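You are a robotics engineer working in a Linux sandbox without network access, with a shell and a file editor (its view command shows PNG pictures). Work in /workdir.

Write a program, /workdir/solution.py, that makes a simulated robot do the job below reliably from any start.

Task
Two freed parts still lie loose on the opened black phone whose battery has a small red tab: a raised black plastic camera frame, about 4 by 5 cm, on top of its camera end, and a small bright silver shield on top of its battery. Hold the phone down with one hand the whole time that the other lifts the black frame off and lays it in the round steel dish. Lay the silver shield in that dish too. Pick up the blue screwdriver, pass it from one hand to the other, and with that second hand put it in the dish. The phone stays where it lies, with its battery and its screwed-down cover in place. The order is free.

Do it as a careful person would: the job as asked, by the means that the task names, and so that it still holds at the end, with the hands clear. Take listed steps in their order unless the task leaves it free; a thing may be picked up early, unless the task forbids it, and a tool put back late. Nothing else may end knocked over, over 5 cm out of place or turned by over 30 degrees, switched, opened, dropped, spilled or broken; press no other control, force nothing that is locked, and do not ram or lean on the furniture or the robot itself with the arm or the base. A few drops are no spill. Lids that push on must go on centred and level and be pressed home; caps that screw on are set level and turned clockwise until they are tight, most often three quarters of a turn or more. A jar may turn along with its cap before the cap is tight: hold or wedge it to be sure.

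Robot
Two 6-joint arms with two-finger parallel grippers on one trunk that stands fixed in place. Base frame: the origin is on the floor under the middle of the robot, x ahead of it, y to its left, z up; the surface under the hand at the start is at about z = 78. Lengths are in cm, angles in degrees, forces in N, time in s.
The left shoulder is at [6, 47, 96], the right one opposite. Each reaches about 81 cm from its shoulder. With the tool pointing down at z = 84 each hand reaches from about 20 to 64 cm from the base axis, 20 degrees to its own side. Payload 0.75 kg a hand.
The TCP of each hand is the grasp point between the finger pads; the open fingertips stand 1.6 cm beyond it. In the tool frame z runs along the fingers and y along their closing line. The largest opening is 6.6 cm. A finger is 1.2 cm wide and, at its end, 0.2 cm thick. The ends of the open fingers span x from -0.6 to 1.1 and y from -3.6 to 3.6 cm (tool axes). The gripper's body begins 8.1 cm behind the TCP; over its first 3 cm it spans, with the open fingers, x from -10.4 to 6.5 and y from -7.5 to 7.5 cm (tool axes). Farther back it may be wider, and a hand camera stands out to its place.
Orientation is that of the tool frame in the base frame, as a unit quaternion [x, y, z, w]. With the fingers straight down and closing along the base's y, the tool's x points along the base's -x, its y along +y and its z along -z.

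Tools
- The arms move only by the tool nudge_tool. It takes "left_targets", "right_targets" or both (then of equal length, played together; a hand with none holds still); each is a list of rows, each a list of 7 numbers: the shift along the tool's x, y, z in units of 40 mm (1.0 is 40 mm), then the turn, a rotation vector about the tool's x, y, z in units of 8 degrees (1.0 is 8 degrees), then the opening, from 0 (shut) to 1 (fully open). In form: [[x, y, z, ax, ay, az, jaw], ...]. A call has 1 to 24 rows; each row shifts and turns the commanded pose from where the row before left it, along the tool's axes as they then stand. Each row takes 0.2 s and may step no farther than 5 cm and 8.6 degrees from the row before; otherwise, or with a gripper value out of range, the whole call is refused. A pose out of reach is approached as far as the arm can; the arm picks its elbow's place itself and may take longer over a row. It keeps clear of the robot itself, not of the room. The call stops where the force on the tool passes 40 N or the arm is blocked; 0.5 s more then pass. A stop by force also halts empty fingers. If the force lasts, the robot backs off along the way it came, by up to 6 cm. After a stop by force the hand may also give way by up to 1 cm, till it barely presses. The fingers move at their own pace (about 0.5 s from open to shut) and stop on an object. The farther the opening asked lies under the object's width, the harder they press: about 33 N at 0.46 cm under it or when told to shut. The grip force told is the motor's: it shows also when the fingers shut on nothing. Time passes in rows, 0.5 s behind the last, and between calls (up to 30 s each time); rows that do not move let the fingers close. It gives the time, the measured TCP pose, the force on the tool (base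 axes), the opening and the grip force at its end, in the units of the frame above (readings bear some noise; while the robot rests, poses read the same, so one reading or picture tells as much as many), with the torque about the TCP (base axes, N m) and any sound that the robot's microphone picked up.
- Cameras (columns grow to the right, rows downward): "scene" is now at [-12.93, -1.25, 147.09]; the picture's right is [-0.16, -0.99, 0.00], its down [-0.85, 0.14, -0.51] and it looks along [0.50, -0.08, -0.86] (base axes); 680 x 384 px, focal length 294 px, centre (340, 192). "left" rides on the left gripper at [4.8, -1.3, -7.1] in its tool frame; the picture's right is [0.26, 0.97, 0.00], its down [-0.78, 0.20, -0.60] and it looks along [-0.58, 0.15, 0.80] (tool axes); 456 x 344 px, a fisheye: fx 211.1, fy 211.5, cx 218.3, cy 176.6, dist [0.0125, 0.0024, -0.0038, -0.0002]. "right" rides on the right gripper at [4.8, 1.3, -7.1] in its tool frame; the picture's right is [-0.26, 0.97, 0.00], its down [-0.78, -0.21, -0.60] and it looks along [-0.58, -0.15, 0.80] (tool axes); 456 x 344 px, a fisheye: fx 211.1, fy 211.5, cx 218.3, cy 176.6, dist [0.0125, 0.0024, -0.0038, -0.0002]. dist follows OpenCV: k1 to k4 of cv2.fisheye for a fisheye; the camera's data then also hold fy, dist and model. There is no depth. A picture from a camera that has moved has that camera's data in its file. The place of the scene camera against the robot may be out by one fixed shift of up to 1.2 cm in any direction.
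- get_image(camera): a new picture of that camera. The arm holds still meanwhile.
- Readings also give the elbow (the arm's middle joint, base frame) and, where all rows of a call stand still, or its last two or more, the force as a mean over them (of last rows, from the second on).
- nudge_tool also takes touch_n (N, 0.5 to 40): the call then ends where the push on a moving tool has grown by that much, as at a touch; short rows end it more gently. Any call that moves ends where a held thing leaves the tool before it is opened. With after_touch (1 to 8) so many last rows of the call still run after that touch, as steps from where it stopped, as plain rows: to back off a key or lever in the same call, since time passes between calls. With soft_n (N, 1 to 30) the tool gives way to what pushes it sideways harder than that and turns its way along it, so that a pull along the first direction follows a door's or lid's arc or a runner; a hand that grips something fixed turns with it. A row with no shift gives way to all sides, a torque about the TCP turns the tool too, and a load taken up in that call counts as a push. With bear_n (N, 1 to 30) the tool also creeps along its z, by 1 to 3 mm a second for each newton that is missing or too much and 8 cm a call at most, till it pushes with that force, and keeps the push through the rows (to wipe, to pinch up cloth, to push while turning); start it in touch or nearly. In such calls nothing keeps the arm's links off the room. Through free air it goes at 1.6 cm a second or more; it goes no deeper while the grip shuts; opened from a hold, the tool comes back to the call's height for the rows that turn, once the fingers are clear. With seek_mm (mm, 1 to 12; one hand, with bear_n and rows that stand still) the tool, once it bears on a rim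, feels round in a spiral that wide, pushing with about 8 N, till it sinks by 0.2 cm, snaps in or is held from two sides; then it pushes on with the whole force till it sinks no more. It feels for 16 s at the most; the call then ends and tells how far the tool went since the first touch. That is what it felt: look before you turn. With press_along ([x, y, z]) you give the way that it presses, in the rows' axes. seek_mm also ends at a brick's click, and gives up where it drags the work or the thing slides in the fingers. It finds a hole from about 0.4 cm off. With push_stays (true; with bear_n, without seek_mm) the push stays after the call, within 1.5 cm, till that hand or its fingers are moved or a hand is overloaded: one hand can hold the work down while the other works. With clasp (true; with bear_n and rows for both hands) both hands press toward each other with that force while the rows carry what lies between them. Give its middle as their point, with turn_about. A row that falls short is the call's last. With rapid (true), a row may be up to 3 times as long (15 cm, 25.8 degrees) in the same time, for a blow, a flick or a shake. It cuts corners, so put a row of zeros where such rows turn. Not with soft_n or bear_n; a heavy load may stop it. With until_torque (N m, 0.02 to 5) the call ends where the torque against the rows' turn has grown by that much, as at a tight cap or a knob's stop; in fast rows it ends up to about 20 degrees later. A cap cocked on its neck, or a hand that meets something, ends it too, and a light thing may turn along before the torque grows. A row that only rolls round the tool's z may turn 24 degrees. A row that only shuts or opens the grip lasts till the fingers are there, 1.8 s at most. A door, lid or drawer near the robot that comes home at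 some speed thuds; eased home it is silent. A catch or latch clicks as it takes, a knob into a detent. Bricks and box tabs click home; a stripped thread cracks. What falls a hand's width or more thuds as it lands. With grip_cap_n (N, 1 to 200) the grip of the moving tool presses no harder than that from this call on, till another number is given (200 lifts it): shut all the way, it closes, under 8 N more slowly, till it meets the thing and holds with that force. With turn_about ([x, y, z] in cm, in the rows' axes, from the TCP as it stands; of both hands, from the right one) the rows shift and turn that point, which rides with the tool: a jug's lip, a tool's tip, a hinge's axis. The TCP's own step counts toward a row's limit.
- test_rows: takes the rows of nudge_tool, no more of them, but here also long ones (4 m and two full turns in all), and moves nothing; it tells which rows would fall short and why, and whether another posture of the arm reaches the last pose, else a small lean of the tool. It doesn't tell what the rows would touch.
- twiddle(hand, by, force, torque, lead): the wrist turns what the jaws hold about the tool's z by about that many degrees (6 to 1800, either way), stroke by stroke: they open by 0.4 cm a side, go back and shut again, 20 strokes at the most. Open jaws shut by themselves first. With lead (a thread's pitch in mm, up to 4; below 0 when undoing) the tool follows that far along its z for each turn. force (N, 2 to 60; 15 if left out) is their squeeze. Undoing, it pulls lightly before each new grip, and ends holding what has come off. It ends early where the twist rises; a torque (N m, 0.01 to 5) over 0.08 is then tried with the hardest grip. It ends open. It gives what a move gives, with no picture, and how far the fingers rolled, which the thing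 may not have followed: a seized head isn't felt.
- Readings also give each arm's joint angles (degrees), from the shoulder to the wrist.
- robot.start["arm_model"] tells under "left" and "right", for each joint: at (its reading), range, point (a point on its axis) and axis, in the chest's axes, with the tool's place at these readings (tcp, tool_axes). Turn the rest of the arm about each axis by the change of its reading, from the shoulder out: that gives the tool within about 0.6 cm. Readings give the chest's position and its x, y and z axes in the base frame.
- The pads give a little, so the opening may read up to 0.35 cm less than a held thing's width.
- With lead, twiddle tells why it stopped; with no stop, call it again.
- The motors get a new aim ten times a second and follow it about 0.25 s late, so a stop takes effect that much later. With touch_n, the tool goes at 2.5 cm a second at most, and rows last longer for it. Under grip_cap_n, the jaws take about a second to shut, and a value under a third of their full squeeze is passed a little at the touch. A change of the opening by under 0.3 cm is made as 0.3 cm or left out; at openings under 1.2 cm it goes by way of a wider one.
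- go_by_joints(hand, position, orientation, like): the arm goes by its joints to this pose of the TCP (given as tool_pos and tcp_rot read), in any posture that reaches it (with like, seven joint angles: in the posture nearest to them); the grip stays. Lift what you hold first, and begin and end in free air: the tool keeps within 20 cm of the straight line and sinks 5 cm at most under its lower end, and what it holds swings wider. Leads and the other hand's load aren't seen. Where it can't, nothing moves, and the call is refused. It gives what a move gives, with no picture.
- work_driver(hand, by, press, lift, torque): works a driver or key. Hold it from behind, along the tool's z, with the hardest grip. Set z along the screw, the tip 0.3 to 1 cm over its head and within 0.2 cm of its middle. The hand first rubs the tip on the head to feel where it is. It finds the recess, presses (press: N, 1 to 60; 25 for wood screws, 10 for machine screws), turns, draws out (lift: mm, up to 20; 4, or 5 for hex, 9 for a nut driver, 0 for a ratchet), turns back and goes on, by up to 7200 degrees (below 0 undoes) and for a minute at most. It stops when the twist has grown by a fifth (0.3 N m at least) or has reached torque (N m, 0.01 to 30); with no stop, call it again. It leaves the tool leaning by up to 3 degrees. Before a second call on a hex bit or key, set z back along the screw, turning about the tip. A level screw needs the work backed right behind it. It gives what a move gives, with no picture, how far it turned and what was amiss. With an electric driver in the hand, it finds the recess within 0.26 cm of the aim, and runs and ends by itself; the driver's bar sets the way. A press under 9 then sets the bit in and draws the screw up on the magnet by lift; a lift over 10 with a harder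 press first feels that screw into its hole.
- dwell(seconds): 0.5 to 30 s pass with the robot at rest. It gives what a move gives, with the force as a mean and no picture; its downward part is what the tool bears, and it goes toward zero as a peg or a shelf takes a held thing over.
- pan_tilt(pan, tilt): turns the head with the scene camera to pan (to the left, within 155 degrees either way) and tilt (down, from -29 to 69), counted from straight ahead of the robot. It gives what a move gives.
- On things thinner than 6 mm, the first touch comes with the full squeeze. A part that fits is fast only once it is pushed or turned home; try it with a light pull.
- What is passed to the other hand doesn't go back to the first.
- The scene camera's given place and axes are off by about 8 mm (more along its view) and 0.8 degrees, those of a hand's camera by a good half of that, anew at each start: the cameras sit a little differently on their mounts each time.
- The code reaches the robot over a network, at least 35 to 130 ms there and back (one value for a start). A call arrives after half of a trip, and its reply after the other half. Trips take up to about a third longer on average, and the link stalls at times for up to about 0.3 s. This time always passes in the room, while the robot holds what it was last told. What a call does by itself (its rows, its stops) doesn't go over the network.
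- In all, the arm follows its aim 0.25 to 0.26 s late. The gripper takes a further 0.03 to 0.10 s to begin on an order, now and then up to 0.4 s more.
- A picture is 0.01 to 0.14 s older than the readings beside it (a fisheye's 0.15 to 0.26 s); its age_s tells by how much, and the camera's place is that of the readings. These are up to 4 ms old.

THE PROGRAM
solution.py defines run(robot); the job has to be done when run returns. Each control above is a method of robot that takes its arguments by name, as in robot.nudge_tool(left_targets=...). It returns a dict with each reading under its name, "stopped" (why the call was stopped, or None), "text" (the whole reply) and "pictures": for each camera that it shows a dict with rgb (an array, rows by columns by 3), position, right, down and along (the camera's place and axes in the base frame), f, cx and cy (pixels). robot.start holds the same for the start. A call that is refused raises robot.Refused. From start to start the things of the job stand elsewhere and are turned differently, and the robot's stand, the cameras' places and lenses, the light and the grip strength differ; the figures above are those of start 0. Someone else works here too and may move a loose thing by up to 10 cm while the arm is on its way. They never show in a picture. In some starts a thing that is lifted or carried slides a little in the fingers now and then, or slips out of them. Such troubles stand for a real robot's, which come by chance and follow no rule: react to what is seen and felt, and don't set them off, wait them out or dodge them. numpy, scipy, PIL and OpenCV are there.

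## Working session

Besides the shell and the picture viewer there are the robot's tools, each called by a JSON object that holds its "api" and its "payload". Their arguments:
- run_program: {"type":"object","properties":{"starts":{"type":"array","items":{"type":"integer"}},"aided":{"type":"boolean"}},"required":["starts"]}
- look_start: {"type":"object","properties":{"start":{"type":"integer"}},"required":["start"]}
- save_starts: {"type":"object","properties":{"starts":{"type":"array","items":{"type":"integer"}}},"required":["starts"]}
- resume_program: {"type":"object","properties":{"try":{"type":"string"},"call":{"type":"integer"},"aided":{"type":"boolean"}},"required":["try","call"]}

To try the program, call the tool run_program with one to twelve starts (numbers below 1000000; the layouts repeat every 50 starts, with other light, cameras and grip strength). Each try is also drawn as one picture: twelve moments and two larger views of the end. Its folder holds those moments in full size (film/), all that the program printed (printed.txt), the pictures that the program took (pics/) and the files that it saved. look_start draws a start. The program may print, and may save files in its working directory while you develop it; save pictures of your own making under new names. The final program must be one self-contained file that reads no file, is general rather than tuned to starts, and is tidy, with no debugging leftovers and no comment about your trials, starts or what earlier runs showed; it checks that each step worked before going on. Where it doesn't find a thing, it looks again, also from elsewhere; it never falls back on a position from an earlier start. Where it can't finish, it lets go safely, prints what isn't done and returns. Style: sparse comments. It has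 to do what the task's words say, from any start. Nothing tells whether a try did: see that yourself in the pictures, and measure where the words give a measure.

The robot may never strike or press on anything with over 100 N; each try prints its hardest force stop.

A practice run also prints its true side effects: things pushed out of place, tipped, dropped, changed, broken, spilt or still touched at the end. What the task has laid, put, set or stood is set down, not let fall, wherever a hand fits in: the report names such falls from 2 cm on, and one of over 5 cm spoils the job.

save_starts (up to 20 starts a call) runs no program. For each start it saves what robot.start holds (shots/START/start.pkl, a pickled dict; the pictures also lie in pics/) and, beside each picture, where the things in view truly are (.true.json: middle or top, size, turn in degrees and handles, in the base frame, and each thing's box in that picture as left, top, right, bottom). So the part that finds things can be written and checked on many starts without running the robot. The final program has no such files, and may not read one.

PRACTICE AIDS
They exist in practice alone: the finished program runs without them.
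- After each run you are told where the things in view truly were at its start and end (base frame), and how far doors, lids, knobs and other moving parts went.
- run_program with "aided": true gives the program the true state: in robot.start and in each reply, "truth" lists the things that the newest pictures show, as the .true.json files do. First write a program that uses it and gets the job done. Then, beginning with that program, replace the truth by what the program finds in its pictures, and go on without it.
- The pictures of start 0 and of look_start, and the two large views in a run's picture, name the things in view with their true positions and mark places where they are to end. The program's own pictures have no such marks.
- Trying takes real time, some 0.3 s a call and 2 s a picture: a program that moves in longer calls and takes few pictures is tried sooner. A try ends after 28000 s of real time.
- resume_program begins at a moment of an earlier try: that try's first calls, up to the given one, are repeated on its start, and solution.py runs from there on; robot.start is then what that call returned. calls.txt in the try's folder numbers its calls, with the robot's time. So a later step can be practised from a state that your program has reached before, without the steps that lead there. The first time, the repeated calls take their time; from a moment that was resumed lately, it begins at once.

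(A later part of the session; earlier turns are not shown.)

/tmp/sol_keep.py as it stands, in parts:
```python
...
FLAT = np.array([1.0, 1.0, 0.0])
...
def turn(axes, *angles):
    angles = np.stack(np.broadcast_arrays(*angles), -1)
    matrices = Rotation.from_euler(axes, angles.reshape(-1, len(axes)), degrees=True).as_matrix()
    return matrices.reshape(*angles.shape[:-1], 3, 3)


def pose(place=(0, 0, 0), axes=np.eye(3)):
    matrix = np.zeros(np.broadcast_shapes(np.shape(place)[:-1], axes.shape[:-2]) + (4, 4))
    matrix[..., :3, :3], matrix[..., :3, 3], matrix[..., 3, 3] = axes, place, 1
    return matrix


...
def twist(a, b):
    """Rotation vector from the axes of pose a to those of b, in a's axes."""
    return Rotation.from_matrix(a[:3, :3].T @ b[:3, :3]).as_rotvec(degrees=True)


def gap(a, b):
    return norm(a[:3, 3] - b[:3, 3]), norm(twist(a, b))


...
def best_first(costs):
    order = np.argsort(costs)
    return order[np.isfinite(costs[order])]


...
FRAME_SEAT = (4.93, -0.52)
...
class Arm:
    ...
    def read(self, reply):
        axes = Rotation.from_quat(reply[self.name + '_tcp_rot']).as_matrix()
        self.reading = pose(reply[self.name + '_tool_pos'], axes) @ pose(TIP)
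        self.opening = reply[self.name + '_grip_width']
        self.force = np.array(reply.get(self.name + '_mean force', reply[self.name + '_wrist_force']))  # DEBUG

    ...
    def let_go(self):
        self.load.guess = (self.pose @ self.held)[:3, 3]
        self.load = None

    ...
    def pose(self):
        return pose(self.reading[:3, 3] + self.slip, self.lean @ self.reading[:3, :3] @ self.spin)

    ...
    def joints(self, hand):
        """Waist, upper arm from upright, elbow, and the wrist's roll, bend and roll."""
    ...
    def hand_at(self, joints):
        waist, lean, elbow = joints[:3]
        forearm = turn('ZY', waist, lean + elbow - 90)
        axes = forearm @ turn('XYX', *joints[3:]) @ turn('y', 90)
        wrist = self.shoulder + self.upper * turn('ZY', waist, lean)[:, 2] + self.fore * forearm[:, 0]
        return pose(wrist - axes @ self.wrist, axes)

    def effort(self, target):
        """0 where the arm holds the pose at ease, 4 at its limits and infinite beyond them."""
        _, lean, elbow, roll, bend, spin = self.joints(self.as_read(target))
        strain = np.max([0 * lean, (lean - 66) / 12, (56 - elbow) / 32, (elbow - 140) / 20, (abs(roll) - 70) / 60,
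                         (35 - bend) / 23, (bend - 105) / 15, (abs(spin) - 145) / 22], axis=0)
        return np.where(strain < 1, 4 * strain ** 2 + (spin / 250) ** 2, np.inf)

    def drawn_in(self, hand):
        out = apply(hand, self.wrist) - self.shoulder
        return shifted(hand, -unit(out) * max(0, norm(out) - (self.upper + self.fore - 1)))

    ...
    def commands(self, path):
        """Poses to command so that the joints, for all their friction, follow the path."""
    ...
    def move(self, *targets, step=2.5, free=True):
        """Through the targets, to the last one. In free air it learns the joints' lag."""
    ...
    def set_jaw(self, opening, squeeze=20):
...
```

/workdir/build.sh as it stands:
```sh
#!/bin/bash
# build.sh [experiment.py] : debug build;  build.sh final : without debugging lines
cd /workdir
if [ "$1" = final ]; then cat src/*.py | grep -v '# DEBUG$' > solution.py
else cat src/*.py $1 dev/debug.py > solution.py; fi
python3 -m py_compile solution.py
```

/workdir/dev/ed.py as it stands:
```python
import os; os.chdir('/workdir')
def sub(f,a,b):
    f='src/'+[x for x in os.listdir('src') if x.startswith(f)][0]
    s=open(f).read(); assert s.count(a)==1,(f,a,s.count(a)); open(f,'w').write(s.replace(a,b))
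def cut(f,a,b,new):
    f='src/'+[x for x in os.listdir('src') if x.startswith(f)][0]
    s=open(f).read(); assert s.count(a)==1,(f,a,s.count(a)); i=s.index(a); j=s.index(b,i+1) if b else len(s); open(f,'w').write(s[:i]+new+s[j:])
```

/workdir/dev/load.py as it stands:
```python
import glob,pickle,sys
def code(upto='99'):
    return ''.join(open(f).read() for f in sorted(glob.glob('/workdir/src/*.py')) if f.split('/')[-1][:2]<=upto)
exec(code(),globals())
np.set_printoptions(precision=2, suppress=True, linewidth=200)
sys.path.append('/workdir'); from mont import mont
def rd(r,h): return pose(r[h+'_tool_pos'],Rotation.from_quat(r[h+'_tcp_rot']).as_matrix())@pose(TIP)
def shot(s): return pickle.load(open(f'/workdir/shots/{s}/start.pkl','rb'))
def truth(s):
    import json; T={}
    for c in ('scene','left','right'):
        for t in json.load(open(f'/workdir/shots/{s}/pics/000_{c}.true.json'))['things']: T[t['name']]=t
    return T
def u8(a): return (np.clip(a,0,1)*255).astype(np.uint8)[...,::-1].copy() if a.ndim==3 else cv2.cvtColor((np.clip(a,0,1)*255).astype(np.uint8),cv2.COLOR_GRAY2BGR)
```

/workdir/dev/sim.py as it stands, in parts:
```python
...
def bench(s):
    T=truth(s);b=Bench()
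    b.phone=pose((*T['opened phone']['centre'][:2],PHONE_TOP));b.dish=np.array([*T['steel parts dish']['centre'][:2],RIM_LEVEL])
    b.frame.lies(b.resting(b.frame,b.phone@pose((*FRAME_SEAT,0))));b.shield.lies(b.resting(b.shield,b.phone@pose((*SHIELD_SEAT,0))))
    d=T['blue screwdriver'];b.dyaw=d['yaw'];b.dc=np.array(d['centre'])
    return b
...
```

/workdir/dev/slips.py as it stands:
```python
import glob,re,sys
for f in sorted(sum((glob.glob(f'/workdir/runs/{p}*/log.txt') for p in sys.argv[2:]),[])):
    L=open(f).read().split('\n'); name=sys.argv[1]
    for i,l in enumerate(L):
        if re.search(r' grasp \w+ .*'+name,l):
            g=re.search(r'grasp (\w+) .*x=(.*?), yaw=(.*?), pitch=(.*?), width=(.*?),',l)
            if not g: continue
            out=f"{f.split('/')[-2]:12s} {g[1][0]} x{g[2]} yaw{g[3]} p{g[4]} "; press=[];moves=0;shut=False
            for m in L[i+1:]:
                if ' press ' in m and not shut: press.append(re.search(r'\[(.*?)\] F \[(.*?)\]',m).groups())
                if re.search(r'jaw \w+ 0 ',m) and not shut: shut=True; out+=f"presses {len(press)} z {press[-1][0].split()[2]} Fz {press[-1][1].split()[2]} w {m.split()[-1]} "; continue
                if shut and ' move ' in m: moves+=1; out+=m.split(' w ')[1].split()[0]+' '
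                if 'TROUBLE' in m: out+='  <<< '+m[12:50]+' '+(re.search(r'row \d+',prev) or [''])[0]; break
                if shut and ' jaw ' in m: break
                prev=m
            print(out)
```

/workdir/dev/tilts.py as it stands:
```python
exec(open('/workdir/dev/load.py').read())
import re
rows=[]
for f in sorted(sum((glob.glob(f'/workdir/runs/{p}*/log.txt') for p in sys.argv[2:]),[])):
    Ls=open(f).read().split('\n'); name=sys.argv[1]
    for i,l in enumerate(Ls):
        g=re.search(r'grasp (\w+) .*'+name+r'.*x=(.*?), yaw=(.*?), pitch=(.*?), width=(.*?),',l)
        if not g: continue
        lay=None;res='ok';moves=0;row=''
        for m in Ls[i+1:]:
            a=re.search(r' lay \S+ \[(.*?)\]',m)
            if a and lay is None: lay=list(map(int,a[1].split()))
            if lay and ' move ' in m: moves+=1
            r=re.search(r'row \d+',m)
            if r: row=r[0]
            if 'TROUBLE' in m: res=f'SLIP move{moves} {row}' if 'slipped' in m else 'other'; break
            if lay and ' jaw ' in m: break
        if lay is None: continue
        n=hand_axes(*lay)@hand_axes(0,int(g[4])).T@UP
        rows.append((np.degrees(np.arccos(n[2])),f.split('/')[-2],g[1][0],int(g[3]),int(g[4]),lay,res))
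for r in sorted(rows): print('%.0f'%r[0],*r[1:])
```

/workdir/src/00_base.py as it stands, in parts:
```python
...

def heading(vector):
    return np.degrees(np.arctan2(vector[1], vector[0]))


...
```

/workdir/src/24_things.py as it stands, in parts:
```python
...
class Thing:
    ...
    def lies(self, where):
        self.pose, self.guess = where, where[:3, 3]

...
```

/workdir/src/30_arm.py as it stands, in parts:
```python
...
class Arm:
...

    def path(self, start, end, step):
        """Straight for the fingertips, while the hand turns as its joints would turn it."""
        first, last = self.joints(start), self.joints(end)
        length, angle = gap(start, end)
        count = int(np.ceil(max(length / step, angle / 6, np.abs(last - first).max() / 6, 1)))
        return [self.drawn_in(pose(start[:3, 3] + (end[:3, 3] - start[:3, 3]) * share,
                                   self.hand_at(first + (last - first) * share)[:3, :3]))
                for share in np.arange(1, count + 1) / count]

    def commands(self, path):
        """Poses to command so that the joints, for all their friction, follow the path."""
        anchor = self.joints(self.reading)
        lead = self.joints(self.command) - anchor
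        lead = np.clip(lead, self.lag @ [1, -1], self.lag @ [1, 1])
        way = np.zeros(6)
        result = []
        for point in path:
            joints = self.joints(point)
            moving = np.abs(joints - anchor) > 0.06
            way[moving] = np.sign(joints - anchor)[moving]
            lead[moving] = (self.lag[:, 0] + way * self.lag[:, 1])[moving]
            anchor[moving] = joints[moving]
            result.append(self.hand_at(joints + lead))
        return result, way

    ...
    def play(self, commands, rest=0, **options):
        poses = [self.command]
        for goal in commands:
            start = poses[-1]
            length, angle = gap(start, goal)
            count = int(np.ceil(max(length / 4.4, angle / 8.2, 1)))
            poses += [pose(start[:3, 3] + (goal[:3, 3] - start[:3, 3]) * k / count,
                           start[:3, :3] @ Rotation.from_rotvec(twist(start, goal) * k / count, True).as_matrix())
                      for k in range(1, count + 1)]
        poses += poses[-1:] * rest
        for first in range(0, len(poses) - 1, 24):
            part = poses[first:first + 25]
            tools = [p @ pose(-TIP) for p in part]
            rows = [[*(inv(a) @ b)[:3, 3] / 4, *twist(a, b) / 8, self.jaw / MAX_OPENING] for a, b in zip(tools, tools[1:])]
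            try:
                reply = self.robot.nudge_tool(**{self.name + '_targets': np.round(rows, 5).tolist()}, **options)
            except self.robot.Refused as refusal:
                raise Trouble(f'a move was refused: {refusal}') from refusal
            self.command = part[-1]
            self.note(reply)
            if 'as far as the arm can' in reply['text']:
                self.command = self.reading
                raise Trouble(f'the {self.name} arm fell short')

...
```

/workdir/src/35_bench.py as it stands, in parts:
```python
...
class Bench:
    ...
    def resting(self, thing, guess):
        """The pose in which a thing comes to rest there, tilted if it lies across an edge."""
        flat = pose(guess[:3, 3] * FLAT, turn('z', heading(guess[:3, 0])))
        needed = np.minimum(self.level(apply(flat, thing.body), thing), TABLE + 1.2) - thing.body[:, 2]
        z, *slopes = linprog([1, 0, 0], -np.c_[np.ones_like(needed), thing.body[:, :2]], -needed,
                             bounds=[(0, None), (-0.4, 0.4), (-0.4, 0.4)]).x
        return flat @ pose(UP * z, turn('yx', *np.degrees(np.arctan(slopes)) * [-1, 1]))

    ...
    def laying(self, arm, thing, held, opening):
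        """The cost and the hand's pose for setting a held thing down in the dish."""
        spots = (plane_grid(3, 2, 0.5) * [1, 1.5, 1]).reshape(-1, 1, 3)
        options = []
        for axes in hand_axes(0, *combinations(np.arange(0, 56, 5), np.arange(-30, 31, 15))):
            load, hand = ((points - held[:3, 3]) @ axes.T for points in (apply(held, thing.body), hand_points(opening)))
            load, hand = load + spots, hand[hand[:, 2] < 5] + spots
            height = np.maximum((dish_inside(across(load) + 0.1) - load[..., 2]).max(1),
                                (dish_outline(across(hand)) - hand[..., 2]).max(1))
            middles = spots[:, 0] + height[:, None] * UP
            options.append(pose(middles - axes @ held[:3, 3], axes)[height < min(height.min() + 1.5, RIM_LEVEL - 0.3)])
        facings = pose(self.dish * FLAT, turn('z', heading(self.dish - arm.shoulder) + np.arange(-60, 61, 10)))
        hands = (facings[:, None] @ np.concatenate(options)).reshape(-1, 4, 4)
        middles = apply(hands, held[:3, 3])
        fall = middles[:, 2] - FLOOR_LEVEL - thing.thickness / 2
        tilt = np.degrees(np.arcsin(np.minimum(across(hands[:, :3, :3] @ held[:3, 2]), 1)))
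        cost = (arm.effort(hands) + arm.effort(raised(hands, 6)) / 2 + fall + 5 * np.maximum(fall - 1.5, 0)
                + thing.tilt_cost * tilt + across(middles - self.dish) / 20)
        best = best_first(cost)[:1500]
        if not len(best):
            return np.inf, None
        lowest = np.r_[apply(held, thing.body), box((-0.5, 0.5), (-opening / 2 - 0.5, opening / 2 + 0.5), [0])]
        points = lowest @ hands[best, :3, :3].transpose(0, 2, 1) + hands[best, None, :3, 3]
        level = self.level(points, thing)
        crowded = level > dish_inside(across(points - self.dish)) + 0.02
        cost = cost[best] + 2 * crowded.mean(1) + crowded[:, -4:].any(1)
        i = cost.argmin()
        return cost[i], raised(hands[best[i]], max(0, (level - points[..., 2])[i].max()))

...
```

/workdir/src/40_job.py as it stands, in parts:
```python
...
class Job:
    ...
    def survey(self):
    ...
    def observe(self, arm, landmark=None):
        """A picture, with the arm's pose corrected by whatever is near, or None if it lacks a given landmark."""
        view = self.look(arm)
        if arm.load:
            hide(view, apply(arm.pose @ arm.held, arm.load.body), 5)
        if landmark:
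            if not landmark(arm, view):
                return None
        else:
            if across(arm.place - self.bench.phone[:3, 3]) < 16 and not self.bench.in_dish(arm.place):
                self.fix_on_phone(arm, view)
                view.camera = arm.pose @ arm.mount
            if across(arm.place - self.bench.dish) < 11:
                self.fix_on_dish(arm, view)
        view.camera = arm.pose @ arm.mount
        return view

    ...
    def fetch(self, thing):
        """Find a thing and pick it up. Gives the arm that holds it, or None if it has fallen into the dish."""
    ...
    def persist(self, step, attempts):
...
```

{"api": "run_program", "payload": {"starts": [3,6,7,9,12,17,18,22,25,28,31,35], "aided": true}}

```text
start 3: the program ran to its end; ended at 69 s after 40 calls; force stops 0; side effects: none; picture: runs/039_start3/film.png
truly, at the start (base frame, cm): opened phone middle [36.0, 10.0, 78.4], turned -90.0 degrees; camera frame middle [40.9, 9.5, 78.9], turned -90.0 degrees; steel parts dish middle [60.4, 5.6, 80.1], turned -67.0 degrees; shield can middle [34.5, 10.0, 78.8], turned -90.0 degrees; blue screwdriver middle [29.8, -6.5, 78.5], turned -84.0 degrees; phone battery middle [35.1, 10.0, 78.5], turned -90.0 degrees; board cover middle [41.1, 10.0, 78.6], turned -90.0 degrees
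truly, at the end (base frame, cm): opened phone middle [36.0, 10.0, 78.4], turned -90.0 degrees; camera frame middle [40.9, 9.5, 78.9], turned -90.0 degrees; steel parts dish middle [60.2, 5.6, 80.1], turned -67.0 degrees; shield can middle [60.4, 5.4, 78.5], turned -126.0 degrees; blue screwdriver middle [29.8, -6.5, 78.5], turned -84.0 degrees; phone battery middle [35.1, 10.0, 78.5], turned -90.0 degrees; board cover middle [41.1, 10.0, 78.6], turned -90.0 degrees
truly, parts that move: charger switch turns from -9 (shut) to 9 (open) degrees: -9 at the start, -9 to -9 on the way, -9 at the end; heater knob turns from 0 (shut) to 120 (open) degrees: 0 at the start, 0 to 0 on the way, 0 at the end

start 6: the program ran to its end; ended at 68 s after 40 calls; force stops 0; side effects: none; picture: runs/039_start6/film.png
truly, at the start (base frame, cm): opened phone middle [41.0, 10.0, 78.4], turned -90.0 degrees; camera frame middle [45.9, 9.5, 78.9], turned -90.0 degrees; steel parts dish middle [60.0, 4.7, 80.1], turned 101.0 degrees; shield can middle [39.5, 10.0, 78.8], turned -90.0 degrees; blue screwdriver middle [43.1, -8.5, 78.5], turned -52.0 degrees; phone battery middle [40.1, 10.0, 78.5], turned -90.0 degrees; board cover middle [46.1, 10.0, 78.6], turned -90.0 degrees
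truly, at the end (base frame, cm): opened phone middle [41.1, 9.7, 78.4], turned -90.0 degrees; camera frame middle [46.0, 9.2, 78.9], turned -90.0 degrees; steel parts dish middle [59.8, 4.8, 80.1], turned 101.0 degrees; shield can middle [59.9, 4.6, 78.5], turned -138.0 degrees; blue screwdriver middle [43.1, -8.5, 78.5], turned -52.0 degrees; phone battery middle [40.2, 9.7, 78.5], turned -90.0 degrees; board cover middle [46.2, 9.7, 78.6], turned -90.0 degrees
truly, parts that move: heater knob turns from 0 (shut) to 120 (open) degrees: 0 at the start, 0 to 0 on the way, 0 at the end; charger switch turns from -9 (shut) to 9 (open) degrees: -9 at the start, -9 to -9 on the way, -9 at the end

start 7: the program ran to its end; ended at 65 s after 40 calls; force stops 0; side effects: none; picture: runs/039_start7/film.png
truly, at the start (base frame, cm): opened phone middle [36.0, 10.0, 78.4], turned -90.0 degrees; camera frame middle [40.9, 9.5, 78.9], turned -90.0 degrees; steel parts dish middle [54.5, -0.5, 80.1], turned 165.0 degrees; shield can middle [34.5, 10.0, 78.8], turned -90.0 degrees; blue screwdriver middle [36.3, -1.3, 78.5], turned -39.0 degrees; phone battery middle [35.1, 10.0, 78.5], turned -90.0 degrees; board cover middle [41.1, 10.0, 78.6], turned -90.0 degrees; small plastic cup middle [70.5, -11.0, 80.0], turned -90.0 degrees
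truly, at the end (base frame, cm): opened phone middle [36.1, 9.8, 78.4], turned -90.0 degrees; camera frame middle [40.9, 9.4, 78.9], turned -90.0 degrees; steel parts dish middle [54.5, -0.4, 80.1], turned 166.0 degrees; shield can middle [54.4, -0.7, 78.5], turned -124.0 degrees; blue screwdriver middle [36.3, -1.3, 78.5], turned -39.0 degrees; phone battery middle [35.2, 9.8, 78.5], turned -90.0 degrees; board cover middle [41.2, 9.8, 78.6], turned -90.0 degrees
truly, parts that move: charger switch turns from -9 (shut) to 9 (open) degrees: -9 at the start, -9 to -9 on the way, -9 at the end; heater knob turns from 0 (shut) to 120 (open) degrees: 0 at the start, 0 to 0 on the way, 0 at the end

start 9: the program ran to its end; ended at 74 s after 46 calls; force stops 0; side effects: none; picture: runs/039_start9/film.png
truly, at the start (base frame, cm): opened phone middle [36.0, 5.0, 78.4], turned -90.0 degrees; camera frame middle [40.9, 4.5, 78.9], turned -90.0 degrees; steel parts dish middle [55.9, 2.1, 80.1], turned -39.0 degrees; shield can middle [34.5, 5.0, 78.8], turned -90.0 degrees; blue screwdriver middle [34.7, -10.1, 78.5], turned -94.0 degrees; phone battery middle [35.1, 5.0, 78.5], turned -90.0 degrees; board cover middle [41.1, 5.0, 78.6], turned -90.0 degrees; small plastic cup middle [70.5, -16.0, 80.0], turned -90.0 degrees
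truly, at the end (base frame, cm): opened phone middle [36.0, 5.0, 78.4], turned -90.0 degrees; camera frame middle [40.9, 4.4, 78.9], turned -90.0 degrees; steel parts dish middle [55.9, 2.1, 80.1], turned -39.0 degrees; shield can middle [56.7, 2.4, 78.5], turned -150.0 degrees; blue screwdriver middle [34.7, -10.1, 78.5], turned -94.0 degrees; phone battery middle [35.1, 5.0, 78.5], turned -90.0 degrees; board cover middle [41.1, 5.0, 78.6], turned -90.0 degrees
truly, parts that move: heater knob turns from 0 (shut) to 120 (open) degrees: 0 at the start, 0 to 0 on the way, 0 at the end; charger switch turns from -9 (shut) to 9 (open) degrees: -9 at the start, -9 to -9 on the way, -9 at the end

start 12: the program ran to its end; ended at 66 s after 40 calls; force stops 0; side effects: none; picture: runs/039_start12/film.png
truly, at the start (base frame, cm): opened phone middle [36.0, 0.0, 78.4], turned -90.0 degrees; camera frame middle [40.9, -0.5, 78.9], turned -90.0 degrees; steel parts dish middle [58.6, -5.8, 80.1], turned -116.0 degrees; shield can middle [34.5, 0.0, 78.8], turned -90.0 degrees; blue screwdriver middle [43.3, -16.5, 78.5], turned 168.0 degrees; phone battery middle [35.1, 0.0, 78.5], turned -90.0 degrees; board cover middle [41.1, 0.0, 78.6], turned -90.0 degrees; usb plug middle [71.1, 10.0, 79.1], turned -90.0 degrees; charger switch middle [74.8, 10.0, 82.0], turned to -9.0 degrees (shut -9.0, open 9.0)
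truly, at the end (base frame, cm): opened phone middle [36.0, -0.1, 78.4], turned -90.0 degrees; camera frame middle [40.9, -0.5, 78.9], turned -90.0 degrees; steel parts dish middle [58.6, -5.8, 80.1], turned -116.0 degrees; shield can middle [58.7, -5.6, 78.5], turned -35.0 degrees; blue screwdriver middle [43.3, -16.5, 78.5], turned 168.0 degrees; phone battery middle [35.1, -0.1, 78.5], turned -90.0 degrees; board cover middle [41.1, 0.0, 78.6], turned -90.0 degrees
truly, parts that move: charger switch turns from -9 (shut) to 9 (open) degrees: -9 at the start, -9 to -9 on the way, -9 at the end; heater knob turns from 0 (shut) to 120 (open) degrees: 0 at the start, 0 to 0 on the way, 0 at the end

start 17: the program ran to its end; ended at 60 s after 36 calls; force stops 0; side effects: none; picture: runs/039_start17/film.png
truly, at the start (base frame, cm): opened phone middle [36.0, 5.0, 78.4], turned -90.0 degrees; camera frame middle [40.9, 4.5, 78.9], turned -90.0 degrees; steel parts dish middle [57.4, 4.3, 80.1], turned -70.0 degrees; shield can middle [34.5, 5.0, 78.8], turned -90.0 degrees; blue screwdriver middle [26.6, -3.9, 78.5], turned 106.0 degrees; phone battery middle [35.1, 5.0, 78.5], turned -90.0 degrees; board cover middle [41.1, 5.0, 78.6], turned -90.0 degrees
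truly, at the end (base frame, cm): opened phone middle [36.0, 4.8, 78.4], turned -90.0 degrees; camera frame middle [40.9, 4.3, 78.9], turned -90.0 degrees; steel parts dish middle [57.4, 4.3, 80.1], turned -70.0 degrees; shield can middle [57.7, 6.0, 78.5], turned -74.0 degrees; blue screwdriver middle [26.6, -3.9, 78.5], turned 106.0 degrees; phone battery middle [35.1, 4.8, 78.5], turned -90.0 degrees; board cover middle [41.1, 4.9, 78.6], turned -90.0 degrees
truly, parts that move: charger switch turns from -9 (shut) to 9 (open) degrees: -9 at the start, -9 to -9 on the way, -9 at the end; heater knob turns from 0 (shut) to 120 (open) degrees: 0 at the start, 0 to 0 on the way, 0 at the end
Trouble: the silver shield slipped out of the left hand.

start 18: the program ran to its end; ended at 65 s after 40 calls; force stops 0; side effects: none; picture: runs/039_start18/film.png
truly, at the start (base frame, cm): opened phone middle [36.0, 5.0, 78.4], turned -90.0 degrees; camera frame middle [40.9, 4.5, 78.9], turned -90.0 degrees; steel parts dish middle [57.8, 4.8, 80.1], turned -80.0 degrees; shield can middle [34.5, 5.0, 78.8], turned -90.0 degrees; blue screwdriver middle [27.5, -15.0, 78.5], turned 52.0 degrees; phone battery middle [35.1, 5.0, 78.5], turned -90.0 degrees; board cover middle [41.1, 5.0, 78.6], turned -90.0 degrees; small plastic cup middle [70.5, -16.0, 80.0], turned -90.0 degrees
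truly, at the end (base frame, cm): opened phone middle [36.0, 4.9, 78.4], turned -90.0 degrees; camera frame middle [40.9, 4.4, 78.9], turned -90.0 degrees; steel parts dish middle [57.7, 4.9, 80.1], turned -80.0 degrees; shield can middle [57.2, 4.9, 78.5], turned -120.0 degrees; blue screwdriver middle [27.5, -15.0, 78.5], turned 52.0 degrees; phone battery middle [35.1, 4.9, 78.5], turned -90.0 degrees; board cover middle [41.1, 4.9, 78.6], turned -90.0 degrees
truly, parts that move: charger switch turns from -9 (shut) to 9 (open) degrees: -9 at the start, -9 to -9 on the way, -9 at the end; heater knob turns from 0 (shut) to 120 (open) degrees: 0 at the start, 0 to 0 on the way, 0 at the end

start 22: the program ran to its end; ended at 69 s after 40 calls; force stops 0; side effects: none; picture: runs/039_start22/film.png
truly, at the start (base frame, cm): opened phone middle [36.0, 10.0, 78.4], turned -90.0 degrees; camera frame middle [40.9, 9.5, 78.9], turned -90.0 degrees; steel parts dish middle [58.1, 0.9, 80.1], turned 95.0 degrees; shield can middle [34.5, 10.0, 78.8], turned -90.0 degrees; blue screwdriver middle [25.8, -10.6, 78.5], turned 110.0 degrees; phone battery middle [35.1, 10.0, 78.5], turned -90.0 degrees; board cover middle [41.1, 10.0, 78.6], turned -90.0 degrees; usb plug middle [71.1, 20.0, 79.1], turned -90.0 degrees; small plastic cup middle [70.5, -11.0, 80.0], turned -90.0 degrees; charger switch middle [74.8, 20.0, 82.0], turned to -9.0 degrees (shut -9.0, open 9.0)
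truly, at the end (base frame, cm): opened phone middle [36.1, 9.8, 78.4], turned -90.0 degrees; camera frame middle [40.9, 9.3, 78.9], turned -90.0 degrees; steel parts dish middle [58.0, 1.0, 80.1], turned 95.0 degrees; shield can middle [58.0, 0.7, 78.5], turned -131.0 degrees; blue screwdriver middle [25.8, -10.6, 78.5], turned 110.0 degrees; phone battery middle [35.2, 9.8, 78.5], turned -90.0 degrees; board cover middle [41.2, 9.8, 78.6], turned -90.0 degrees
truly, parts that move: charger switch turns from -9 (shut) to 9 (open) degrees: -9 at the start, -9 to -9 on the way, -9 at the end; heater knob turns from 0 (shut) to 120 (open) degrees: 0 at the start, 0 to 0 on the way, 0 at the end

start 25: the program ran to its end; ended at 64 s after 36 calls; force stops 0; side effects: none; picture: runs/039_start25/film.png
truly, at the start (base frame, cm): opened phone middle [36.0, 5.0, 78.4], turned -90.0 degrees; camera frame middle [40.9, 4.5, 78.9], turned -90.0 degrees; steel parts dish middle [56.3, 0.6, 80.1], turned -19.0 degrees; shield can middle [34.5, 5.0, 78.8], turned -90.0 degrees; blue screwdriver middle [40.4, -14.0, 78.5], turned 165.0 degrees; phone battery middle [35.1, 5.0, 78.5], turned -90.0 degrees; board cover middle [41.1, 5.0, 78.6], turned -90.0 degrees; usb plug middle [71.1, 15.0, 79.1], turned -90.0 degrees
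truly, at the end (base frame, cm): opened phone middle [36.0, 4.9, 78.4], turned -90.0 degrees; camera frame middle [40.9, 4.4, 78.9], turned -90.0 degrees; steel parts dish middle [56.3, 0.6, 80.1], turned -19.0 degrees; shield can middle [56.1, 0.6, 78.5], turned -144.0 degrees; blue screwdriver middle [40.4, -14.0, 78.5], turned 165.0 degrees; phone battery middle [35.1, 4.9, 78.5], turned -90.0 degrees; board cover middle [41.1, 4.9, 78.6], turned -90.0 degrees
truly, parts that move: heater knob turns from 0 (shut) to 120 (open) degrees: 0 at the start, 0 to 0 on the way, 0 at the end; charger switch turns from -9 (shut) to 9 (open) degrees: -9 at the start, -9 to -9 on the way, -9 at the end
Trouble: the silver shield slipped out of the left hand.

start 28: the program ran to its end; ended at 108 s after 63 calls; force stops 0; side effects: none; picture: runs/039_start28/film.png
truly, at the start (base frame, cm): opened phone middle [36.0, 0.0, 78.4], turned -90.0 degrees; camera frame middle [40.9, -0.5, 78.9], turned -90.0 degrees; steel parts dish middle [58.0, -0.4, 80.1], turned 95.0 degrees; shield can middle [34.5, 0.0, 78.8], turned -90.0 degrees; blue screwdriver middle [28.5, -18.3, 78.5], turned -10.0 degrees; phone battery middle [35.1, 0.0, 78.5], turned -90.0 degrees; board cover middle [41.1, 0.0, 78.6], turned -90.0 degrees
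truly, at the end (base frame, cm): opened phone middle [36.0, -0.1, 78.4], turned -90.0 degrees; camera frame middle [40.9, -0.5, 78.9], turned -90.0 degrees; steel parts dish middle [57.9, -0.5, 80.1], turned 95.0 degrees; shield can middle [58.2, -0.2, 78.5], turned -50.0 degrees; blue screwdriver middle [28.5, -18.3, 78.5], turned -10.0 degrees; phone battery middle [35.1, -0.1, 78.5], turned -90.0 degrees; board cover middle [41.1, -0.1, 78.6], turned -90.0 degrees
truly, parts that move: charger switch turns from -9 (shut) to 9 (open) degrees: -9 at the start, -9 to -9 on the way, -9 at the end; heater knob turns from 0 (shut) to 120 (open) degrees: 0 at the start, 0 to 0 on the way, 0 at the end
Trouble: the silver shield slipped out of the left hand.

start 31: the program ran to its end; ended at 63 s after 40 calls; force stops 0; side effects: none; picture: runs/039_start31/film.png
truly, at the start (base frame, cm): opened phone middle [36.0, 0.0, 78.4], turned -90.0 degrees; camera frame middle [40.9, -0.5, 78.9], turned -90.0 degrees; steel parts dish middle [57.6, -5.9, 80.1], turned -30.0 degrees; shield can middle [34.5, 0.0, 78.8], turned -90.0 degrees; blue screwdriver middle [43.4, -19.3, 78.5], turned 2.0 degrees; phone battery middle [35.1, 0.0, 78.5], turned -90.0 degrees; board cover middle [41.1, 0.0, 78.6], turned -90.0 degrees; usb plug middle [71.1, 10.0, 79.1], turned -90.0 degrees; charger switch middle [74.8, 10.0, 82.0], turned to -9.0 degrees (shut -9.0, open 9.0)
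truly, at the end (base frame, cm): opened phone middle [36.0, 0.0, 78.4], turned -90.0 degrees; camera frame middle [40.9, -0.5, 78.9], turned -90.0 degrees; steel parts dish middle [57.6, -5.9, 80.1], turned -30.0 degrees; shield can middle [57.3, -6.1, 78.5], turned -42.0 degrees; blue screwdriver middle [43.4, -19.3, 78.5], turned 2.0 degrees; phone battery middle [35.1, 0.0, 78.5], turned -90.0 degrees; board cover middle [41.1, 0.0, 78.6], turned -90.0 degrees
truly, parts that move: charger switch turns from -9 (shut) to 9 (open) degrees: -9 at the start, -9 to -9 on the way, -9 at the end; heater knob turns from 0 (shut) to 120 (open) degrees: 0 at the start, 0 to 0 on the way, 0 at the end

start 35: the program ran to its end; ended at 67 s after 41 calls; force stops 0; side effects: none; picture: runs/039_start35/film.png
truly, at the start (base frame, cm): opened phone middle [41.0, 0.0, 78.4], turned -90.0 degrees; camera frame middle [45.9, -0.5, 78.9], turned -90.0 degrees; steel parts dish middle [60.1, -3.2, 80.1], turned 152.0 degrees; shield can middle [39.5, 0.0, 78.8], turned -90.0 degrees; blue screwdriver middle [39.8, -14.4, 78.5], turned 5.0 degrees; phone battery middle [40.1, 0.0, 78.5], turned -90.0 degrees; board cover middle [46.1, 0.0, 78.6], turned -90.0 degrees
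truly, at the end (base frame, cm): opened phone middle [41.0, 0.0, 78.4], turned -90.0 degrees; camera frame middle [45.9, -0.5, 78.9], turned -90.0 degrees; steel parts dish middle [60.0, -3.2, 80.1], turned 152.0 degrees; shield can middle [60.0, -3.0, 78.5], turned -53.0 degrees; blue screwdriver middle [39.8, -14.4, 78.5], turned 5.0 degrees; phone battery middle [40.1, 0.0, 78.5], turned -90.0 degrees; board cover middle [46.1, 0.0, 78.6], turned -90.0 degrees
truly, parts that move: charger switch turns from -9 (shut) to 9 (open) degrees: -9 at the start, -9 to -9 on the way, -9 at the end; heater knob turns from 0 (shut) to 120 (open) degrees: 0 at the start, 0 to 0 on the way, 0 at the end
```

```bash
cd /workdir && export OMP_NUM_THREADS=1; python3 dev/slips.py shield 039 | cut -c1-150; python3 dev/tilts.py shield 039 2>/dev/null; grep -B8 -A3 TROUBLE runs/039_start{17,25,28}/log.txt | cut -d- -f2- | cut -c1-170 | grep -v "pic\|quality"
```

```text
039_start12  r x0 yaw0 p40 presses 1 z 0.04 Fz 8.6 w 1.76 1.76 1.75 1.75 1.75 1.76 
039_start17  l x0 yaw0 p35 presses 1 z 0.02 Fz 7.7 w 1.75 1.75 1.73   <<< the silver shield slipped out of the l row 8
039_start18  l x0 yaw0 p35 presses 1 z 0.01 Fz 10.7 w 1.76 1.76 1.76 1.76 1.76 1.76 
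039_start22  l x0 yaw0 p40 presses 1 z 0.07 Fz 9.4 w 1.76 1.76 1.76 1.76 1.76 1.76 
039_start25  l x0 yaw180 p40 presses 1 z 0.05 Fz 6.2 w 1.75 1.75 1.75   <<< the silver shield slipped out of the l row 7
039_start28  l x0 yaw0 p40 presses 1 z 0.05 Fz 9.5 w 1.75   <<< the silver shield slipped out of the l row 7
039_start28  r x0 yaw0 p40 presses 1 z 0.05 Fz 10.9 w 1.75 1.75 1.75 1.75 1.75 1.75 
039_start3   l x0 yaw0 p40 presses 1 z 0.05 Fz 9.7 w 1.76 1.76 1.76 1.76 1.76 1.76 
039_start31  r x0 yaw0 p35 presses 1 z 0.07 Fz 8.1 w 1.73 1.77 1.77 1.77 1.77 1.73 
039_start35  r x0 yaw0 p40 presses 1 z 0.08 Fz 5.5 w 1.76 1.76 1.76 1.76 1.76 1.76 
039_start6   l x0 yaw0 p40 presses 1 z 0.03 Fz 8.5 w 1.75 1.75 1.75 1.75 1.75 1.75 
039_start7   l x0 yaw0 p40 presses 1 z 0.07 Fz 5.9 w 1.75 1.75 1.75 1.75 1.75 1.75 
039_start9   l x0 yaw0 p40 presses 1 z 0. Fz 8.1 w 1.77 1.74 1.74 1.74 1.74 1.74 1.74 1.74 
0 039_start22 l 0 40 [-42, 40, 0] ok
0 039_start12 r 0 40 [28, 40, 0] ok
nan 039_start17 l 0 35 [-21, 35, 0] SLIP move1 row 8
0 039_start25 l 180 40 [-42, 40, 0] SLIP move1 row 7
0 039_start28 r 0 40 [32, 40, 0] ok
0 039_start31 r 0 35 [39, 35, 0] ok
0 039_start18 l 0 35 [-29, 35, 0] ok
0 039_start3 l 0 40 [-37, 40, 0] ok
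0 039_start35 r 0 40 [38, 40, 0] ok
0 039_start6 l 0 40 [-38, 40, 0] ok
0 039_start9 l 0 40 [-21, 40, 0] ok
0 039_start7 l 0 40 [-34, 40, 0] ok
 25 move left to [34.84  4.05 85.01] off [-0.05  0.13 -0.23] 0.6 F [-0.3   0.86 -9.42] w 1.75 effort 0.14
 25 lay 0.3 [-21  35   0] [ 0.    0.   78.25] [-44.72  67.6   44.57  22.65  37.44 -38.44]
 26 move left to [57.21  3.27 84.  ] off [-0.17  0.07 -0.36] 0.7 F [-10.39   9.38   3.68] w 1.73 effort 0.19
 28 fix left slip [ 1.    0.65 -0.6 ] dish [57.36  3.88 82.3 ]
 28 lay 0.4 [-60  35   0] [ 0.    0.   78.25] [-35.95  68.05  43.67 -22.41  37.85  38.14]
 29    [call 29] nudge_tool stopped in row 8 (left hand): the held thing left the tool; the commanded pose is now the measured one
runs/039_start17/log.txt: 29 TROUBLE the silver shield slipped out of the left hand
 31 move left to [57.6   3.46 84.5 ] off [-0.04 -0.11 -0.09] 0.5 F [ 22.03 -17.08  -4.63] w 0.02 effort 0.27
 32 jaw left 6.6 6.56
 33 move left to [55.46  4.92 85.  ] off [-0.05 -0.14  0.03] 0.5 F [ 20.56 -17.11  -3.65] w 6.56 effort 0.0
-
 25 move left to [35.13  4.92 85.06] off [-0.01  0.15 -0.18] 0.2 F [-0.45  0.22 -9.53] w 1.75 effort 0.17
 25 lay 1.2 [-42  40   0] [ 0.37 -0.34 78.26] [-42.45  69.51  42.94  -0.    27.55  -0.  ]
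 26 move left to [57.65 -0.28 84.07] off [-0.27  0.21 -0.69] 1.0 F [-14.46  11.92   3.28] w 1.75 effort 0.84
 28 fix left slip [-0.15 -0.43 -0.28] dish [56.03  0.66 82.3 ]
 28 lay 0.7 [-53  40   0] [ 0.3  -0.4  78.26] [-40.52  67.97  46.07 -17.11  27.66  24.71]
 29    [call 29] nudge_tool stopped in row 7 (left hand): the held thing left the tool; the commanded pose is now the measured one
runs/039_start25/log.txt: 29 TROUBLE the silver shield slipped out of the left hand
 31 move left to [56.61 -0.1  84.57] off [-0.17 -0.01 -0.56] 0.7 F [-0.25 -0.53 -9.01] w 0.0 effort 0.46
 32 jaw left 6.6 6.61
 33 move left to [54.82  1.61 85.  ] off [-0.06  0.12 -0.26] 0.1 F [ 19.89 -16.95  -5.8 ] w 6.61 effort 0.13
-
 17 fix left shift [-0.01 -0.01 -0.  ] [-0.02 -0.12 -0.02] slip [ 0.4  -0.12  0.1 ] at [-1.01  0.04  1.67] phone [35.79 -0.64]
 17 track silver shield [34.5  -0.67 78.75] 1 up [0. 0.] score 3.68 ERR [ 0.22 -0.03 -0.05] yaw 1 (tilt 0)
 18 move left to [34.87 -0.67 80.11] off [0.01 0.01 0.03] 0.3 F [-5.82 14.08  4.54] w 2.74 effort 0.18
 19 move left to [34.87 -0.67 79.06] off [ 0.07 -0.01  0.03] 0.3 F [ 0.67 -4.84  5.06] w 2.74 effort 0.18
 20 press left [ 0.08 -0.01  0.05] F [ 1.1 -4.2  9.5]
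 24 jaw left 0 1.75
 25    [call 25] nudge_tool stopped in row 7 (left hand): the held thing left the tool; the commanded pose is now the measured one
runs/039_start28/log.txt: 25 TROUBLE the silver shield slipped out of the left hand
 27 move left to [ 28.  30. 100.] off [0.1  0.21 0.26] 1.3 F [10.06 -8.41  2.83] w 0.0 effort 0.02
 28 jaw right 6.6 6.59
 29 move right to [33.48 -2.21 85.  ] off [ 0.08 -0.16 -0.31] 0.6 F [-10.94 -18.2   -0.73] w 6.59 effort 0.01
```

```bash
cd /workdir && export OMP_NUM_THREADS=1 && python3 - <<'E'
exec(open('/workdir/dev/ed.py').read())
sub('00','''def heading(vector):''','''def between(a, b, count):
    """Even steps from pose a to pose b, along the shortest way."""
    shares = np.arange(1, count + 1)[:, None] / count
    return pose(a[:3, 3] + (b[:3, 3] - a[:3, 3]) * shares,
                a[:3, :3] @ Rotation.from_rotvec(twist(a, b) * shares, degrees=True).as_matrix())


def heading(vector):''')
cut('30','''    def path(self, start, end, step):''','''    def commands(''','''    def path(self, start, end, step):
        """Straight for the fingertips. A wide or strained turn goes the way the joints would turn."""
        first, last = self.joints(start), self.joints(end)
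        length, angle = gap(start, end)
        count = int(np.ceil(max(length / step, angle / 6, np.abs(last - first).max() / 6, 1)))
        path = between(start, end, count)
        if angle > 60 or np.isinf(self.effort(path)).any():
            path[:, :3, :3] = [self.hand_at(joints)[:3, :3] for joints in np.linspace(first, last, count + 1)[1:]]
        return [self.drawn_in(hand) for hand in path]

''')
cut('30','''            start = poses[-1]
            length''','''        poses += poses[-1:] * rest''','''            length, angle = gap(poses[-1], goal)
            poses.extend(between(poses[-1], goal, int(np.ceil(max(length / 4.4, angle / 8.2, 1)))))
''')
sub('35','''        best = best_first(cost)[:1500]''','''        if arm.load:
            cost += 0.8 * norm(hands[:, :3, :3] - arm.pose[:3, :3], axis=(1, 2))
        best = best_first(cost)[:1500]''')
E
cat > dev/e23.py <<'E'


def _only_shield(self):
    self.survey()
    self.bench.frame.lies(self.bench.resting(self.bench.frame, self.bench.phone @ pose((*FRAME_SEAT, 0))))
    arm = self.fetch(self.bench.shield)
    arm.move(pose(self.bench.dish * FLAT + (-8.5 * (1 if DROP == 'near' else 0), -8.5 * (DROP == 'side'), 90), arm.pose[:3, :3]))
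    w = arm.width
    arm.let_go()
    arm.set_jaw(w + 1.5)
    self.persist(functools.partial(self.deliver, self.bench.shield), 6)
    self.persist(self.tidy_up, 3)
DROP = 'near'
Job.run = _only_shield
E
./build.sh dev/e23.py
```

```text
(no output)
```

{"api": "run_program", "payload": {"starts": [18,12,3], "aided": true}}

```text
start 18: the program ran to its end; ended at 133 s after 77 calls; force stops 0; side effects: steel shield was dropped, not set down; picture: runs/040_start18/film.png
truly, at the start (base frame, cm): opened phone middle [36.0, 5.0, 78.4], turned -90.0 degrees; camera frame middle [40.9, 4.5, 78.9], turned -90.0 degrees; steel parts dish middle [57.8, 4.8, 80.1], turned -80.0 degrees; shield can middle [34.5, 5.0, 78.8], turned -90.0 degrees; blue screwdriver middle [27.5, -15.0, 78.5], turned 52.0 degrees; phone battery middle [35.1, 5.0, 78.5], turned -90.0 degrees; board cover middle [41.1, 5.0, 78.6], turned -90.0 degrees; small plastic cup middle [70.5, -16.0, 80.0], turned -90.0 degrees
truly, at the end (base frame, cm): opened phone middle [36.1, 4.8, 78.4], turned -90.0 degrees; camera frame middle [40.9, 4.4, 78.9], turned -90.0 degrees; steel parts dish middle [57.8, 4.8, 80.1], turned -80.0 degrees; shield can middle [48.2, 5.2, 78.1], turned -85.0 degrees; blue screwdriver middle [27.5, -15.0, 78.5], turned 52.0 degrees; phone battery middle [35.2, 4.8, 78.5], turned -90.0 degrees; board cover middle [41.2, 4.8, 78.6], turned -90.0 degrees
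truly, parts that move: charger switch turns from -9 (shut) to 9 (open) degrees: -9 at the start, -9 to -9 on the way, -9 at the end; heater knob turns from 0 (shut) to 120 (open) degrees: 0 at the start, 0 to 0 on the way, 0 at the end
Trouble: the left hand missed the silver shield (opening 2.46 cm).

start 12: the program ran to its end; ended at 96 s after 63 calls; force stops 0; side effects: none; picture: runs/040_start12/film.png
truly, at the start (base frame, cm): opened phone middle [36.0, 0.0, 78.4], turned -90.0 degrees; camera frame middle [40.9, -0.5, 78.9], turned -90.0 degrees; steel parts dish middle [58.6, -5.8, 80.1], turned -116.0 degrees; shield can middle [34.5, 0.0, 78.8], turned -90.0 degrees; blue screwdriver middle [43.3, -16.5, 78.5], turned 168.0 degrees; phone battery middle [35.1, 0.0, 78.5], turned -90.0 degrees; board cover middle [41.1, 0.0, 78.6], turned -90.0 degrees; usb plug middle [71.1, 10.0, 79.1], turned -90.0 degrees; charger switch middle [74.8, 10.0, 82.0], turned to -9.0 degrees (shut -9.0, open 9.0)
truly, at the end (base frame, cm): opened phone middle [36.0, 0.0, 78.4], turned -90.0 degrees; camera frame middle [40.9, -0.5, 78.9], turned -90.0 degrees; steel parts dish middle [58.5, -12.6, 80.1], turned -115.0 degrees; shield can middle [58.2, -12.3, 78.5], turned -96.0 degrees; blue screwdriver middle [43.3, -16.5, 78.5], turned 168.0 degrees; phone battery middle [35.1, 0.0, 78.5], turned -90.0 degrees; board cover middle [41.1, 0.0, 78.6], turned -90.0 degrees
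truly, parts that move: charger switch turns from -9 (shut) to 9 (open) degrees: -9 at the start, -9 to -9 on the way, -9 at the end; heater knob turns from 0 (shut) to 120 (open) degrees: 0 at the start, 0 to 0 on the way, 0 at the end; phone power button slides from 0 (shut) to 1 (open) mm: -0 at the start, -0 to -0 on the way, -0 at the end

start 3: the program ran to its end; ended at 107 s after 64 calls; force stops 0; side effects: none; picture: runs/040_start3/film.png
truly, at the start (base frame, cm): opened phone middle [36.0, 10.0, 78.4], turned -90.0 degrees; camera frame middle [40.9, 9.5, 78.9], turned -90.0 degrees; steel parts dish middle [60.4, 5.6, 80.1], turned -67.0 degrees; shield can middle [34.5, 10.0, 78.8], turned -90.0 degrees; blue screwdriver middle [29.8, -6.5, 78.5], turned -84.0 degrees; phone battery middle [35.1, 10.0, 78.5], turned -90.0 degrees; board cover middle [41.1, 10.0, 78.6], turned -90.0 degrees
truly, at the end (base frame, cm): opened phone middle [36.0, 10.0, 78.4], turned -90.0 degrees; camera frame middle [40.9, 9.5, 78.9], turned -90.0 degrees; steel parts dish middle [60.3, 5.6, 80.1], turned -67.0 degrees; shield can middle [59.8, 5.8, 78.5], turned -117.0 degrees; blue screwdriver middle [29.8, -6.5, 78.5], turned -84.0 degrees; phone battery middle [35.1, 10.1, 78.5], turned -90.0 degrees; board cover middle [41.1, 10.0, 78.6], turned -90.0 degrees
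truly, parts that move: charger switch turns from -9 (shut) to 9 (open) degrees: -9 at the start, -9 to -9 on the way, -9 at the end; heater knob turns from 0 (shut) to 120 (open) degrees: 0 at the start, 0 to 0 on the way, 0 at the end
```

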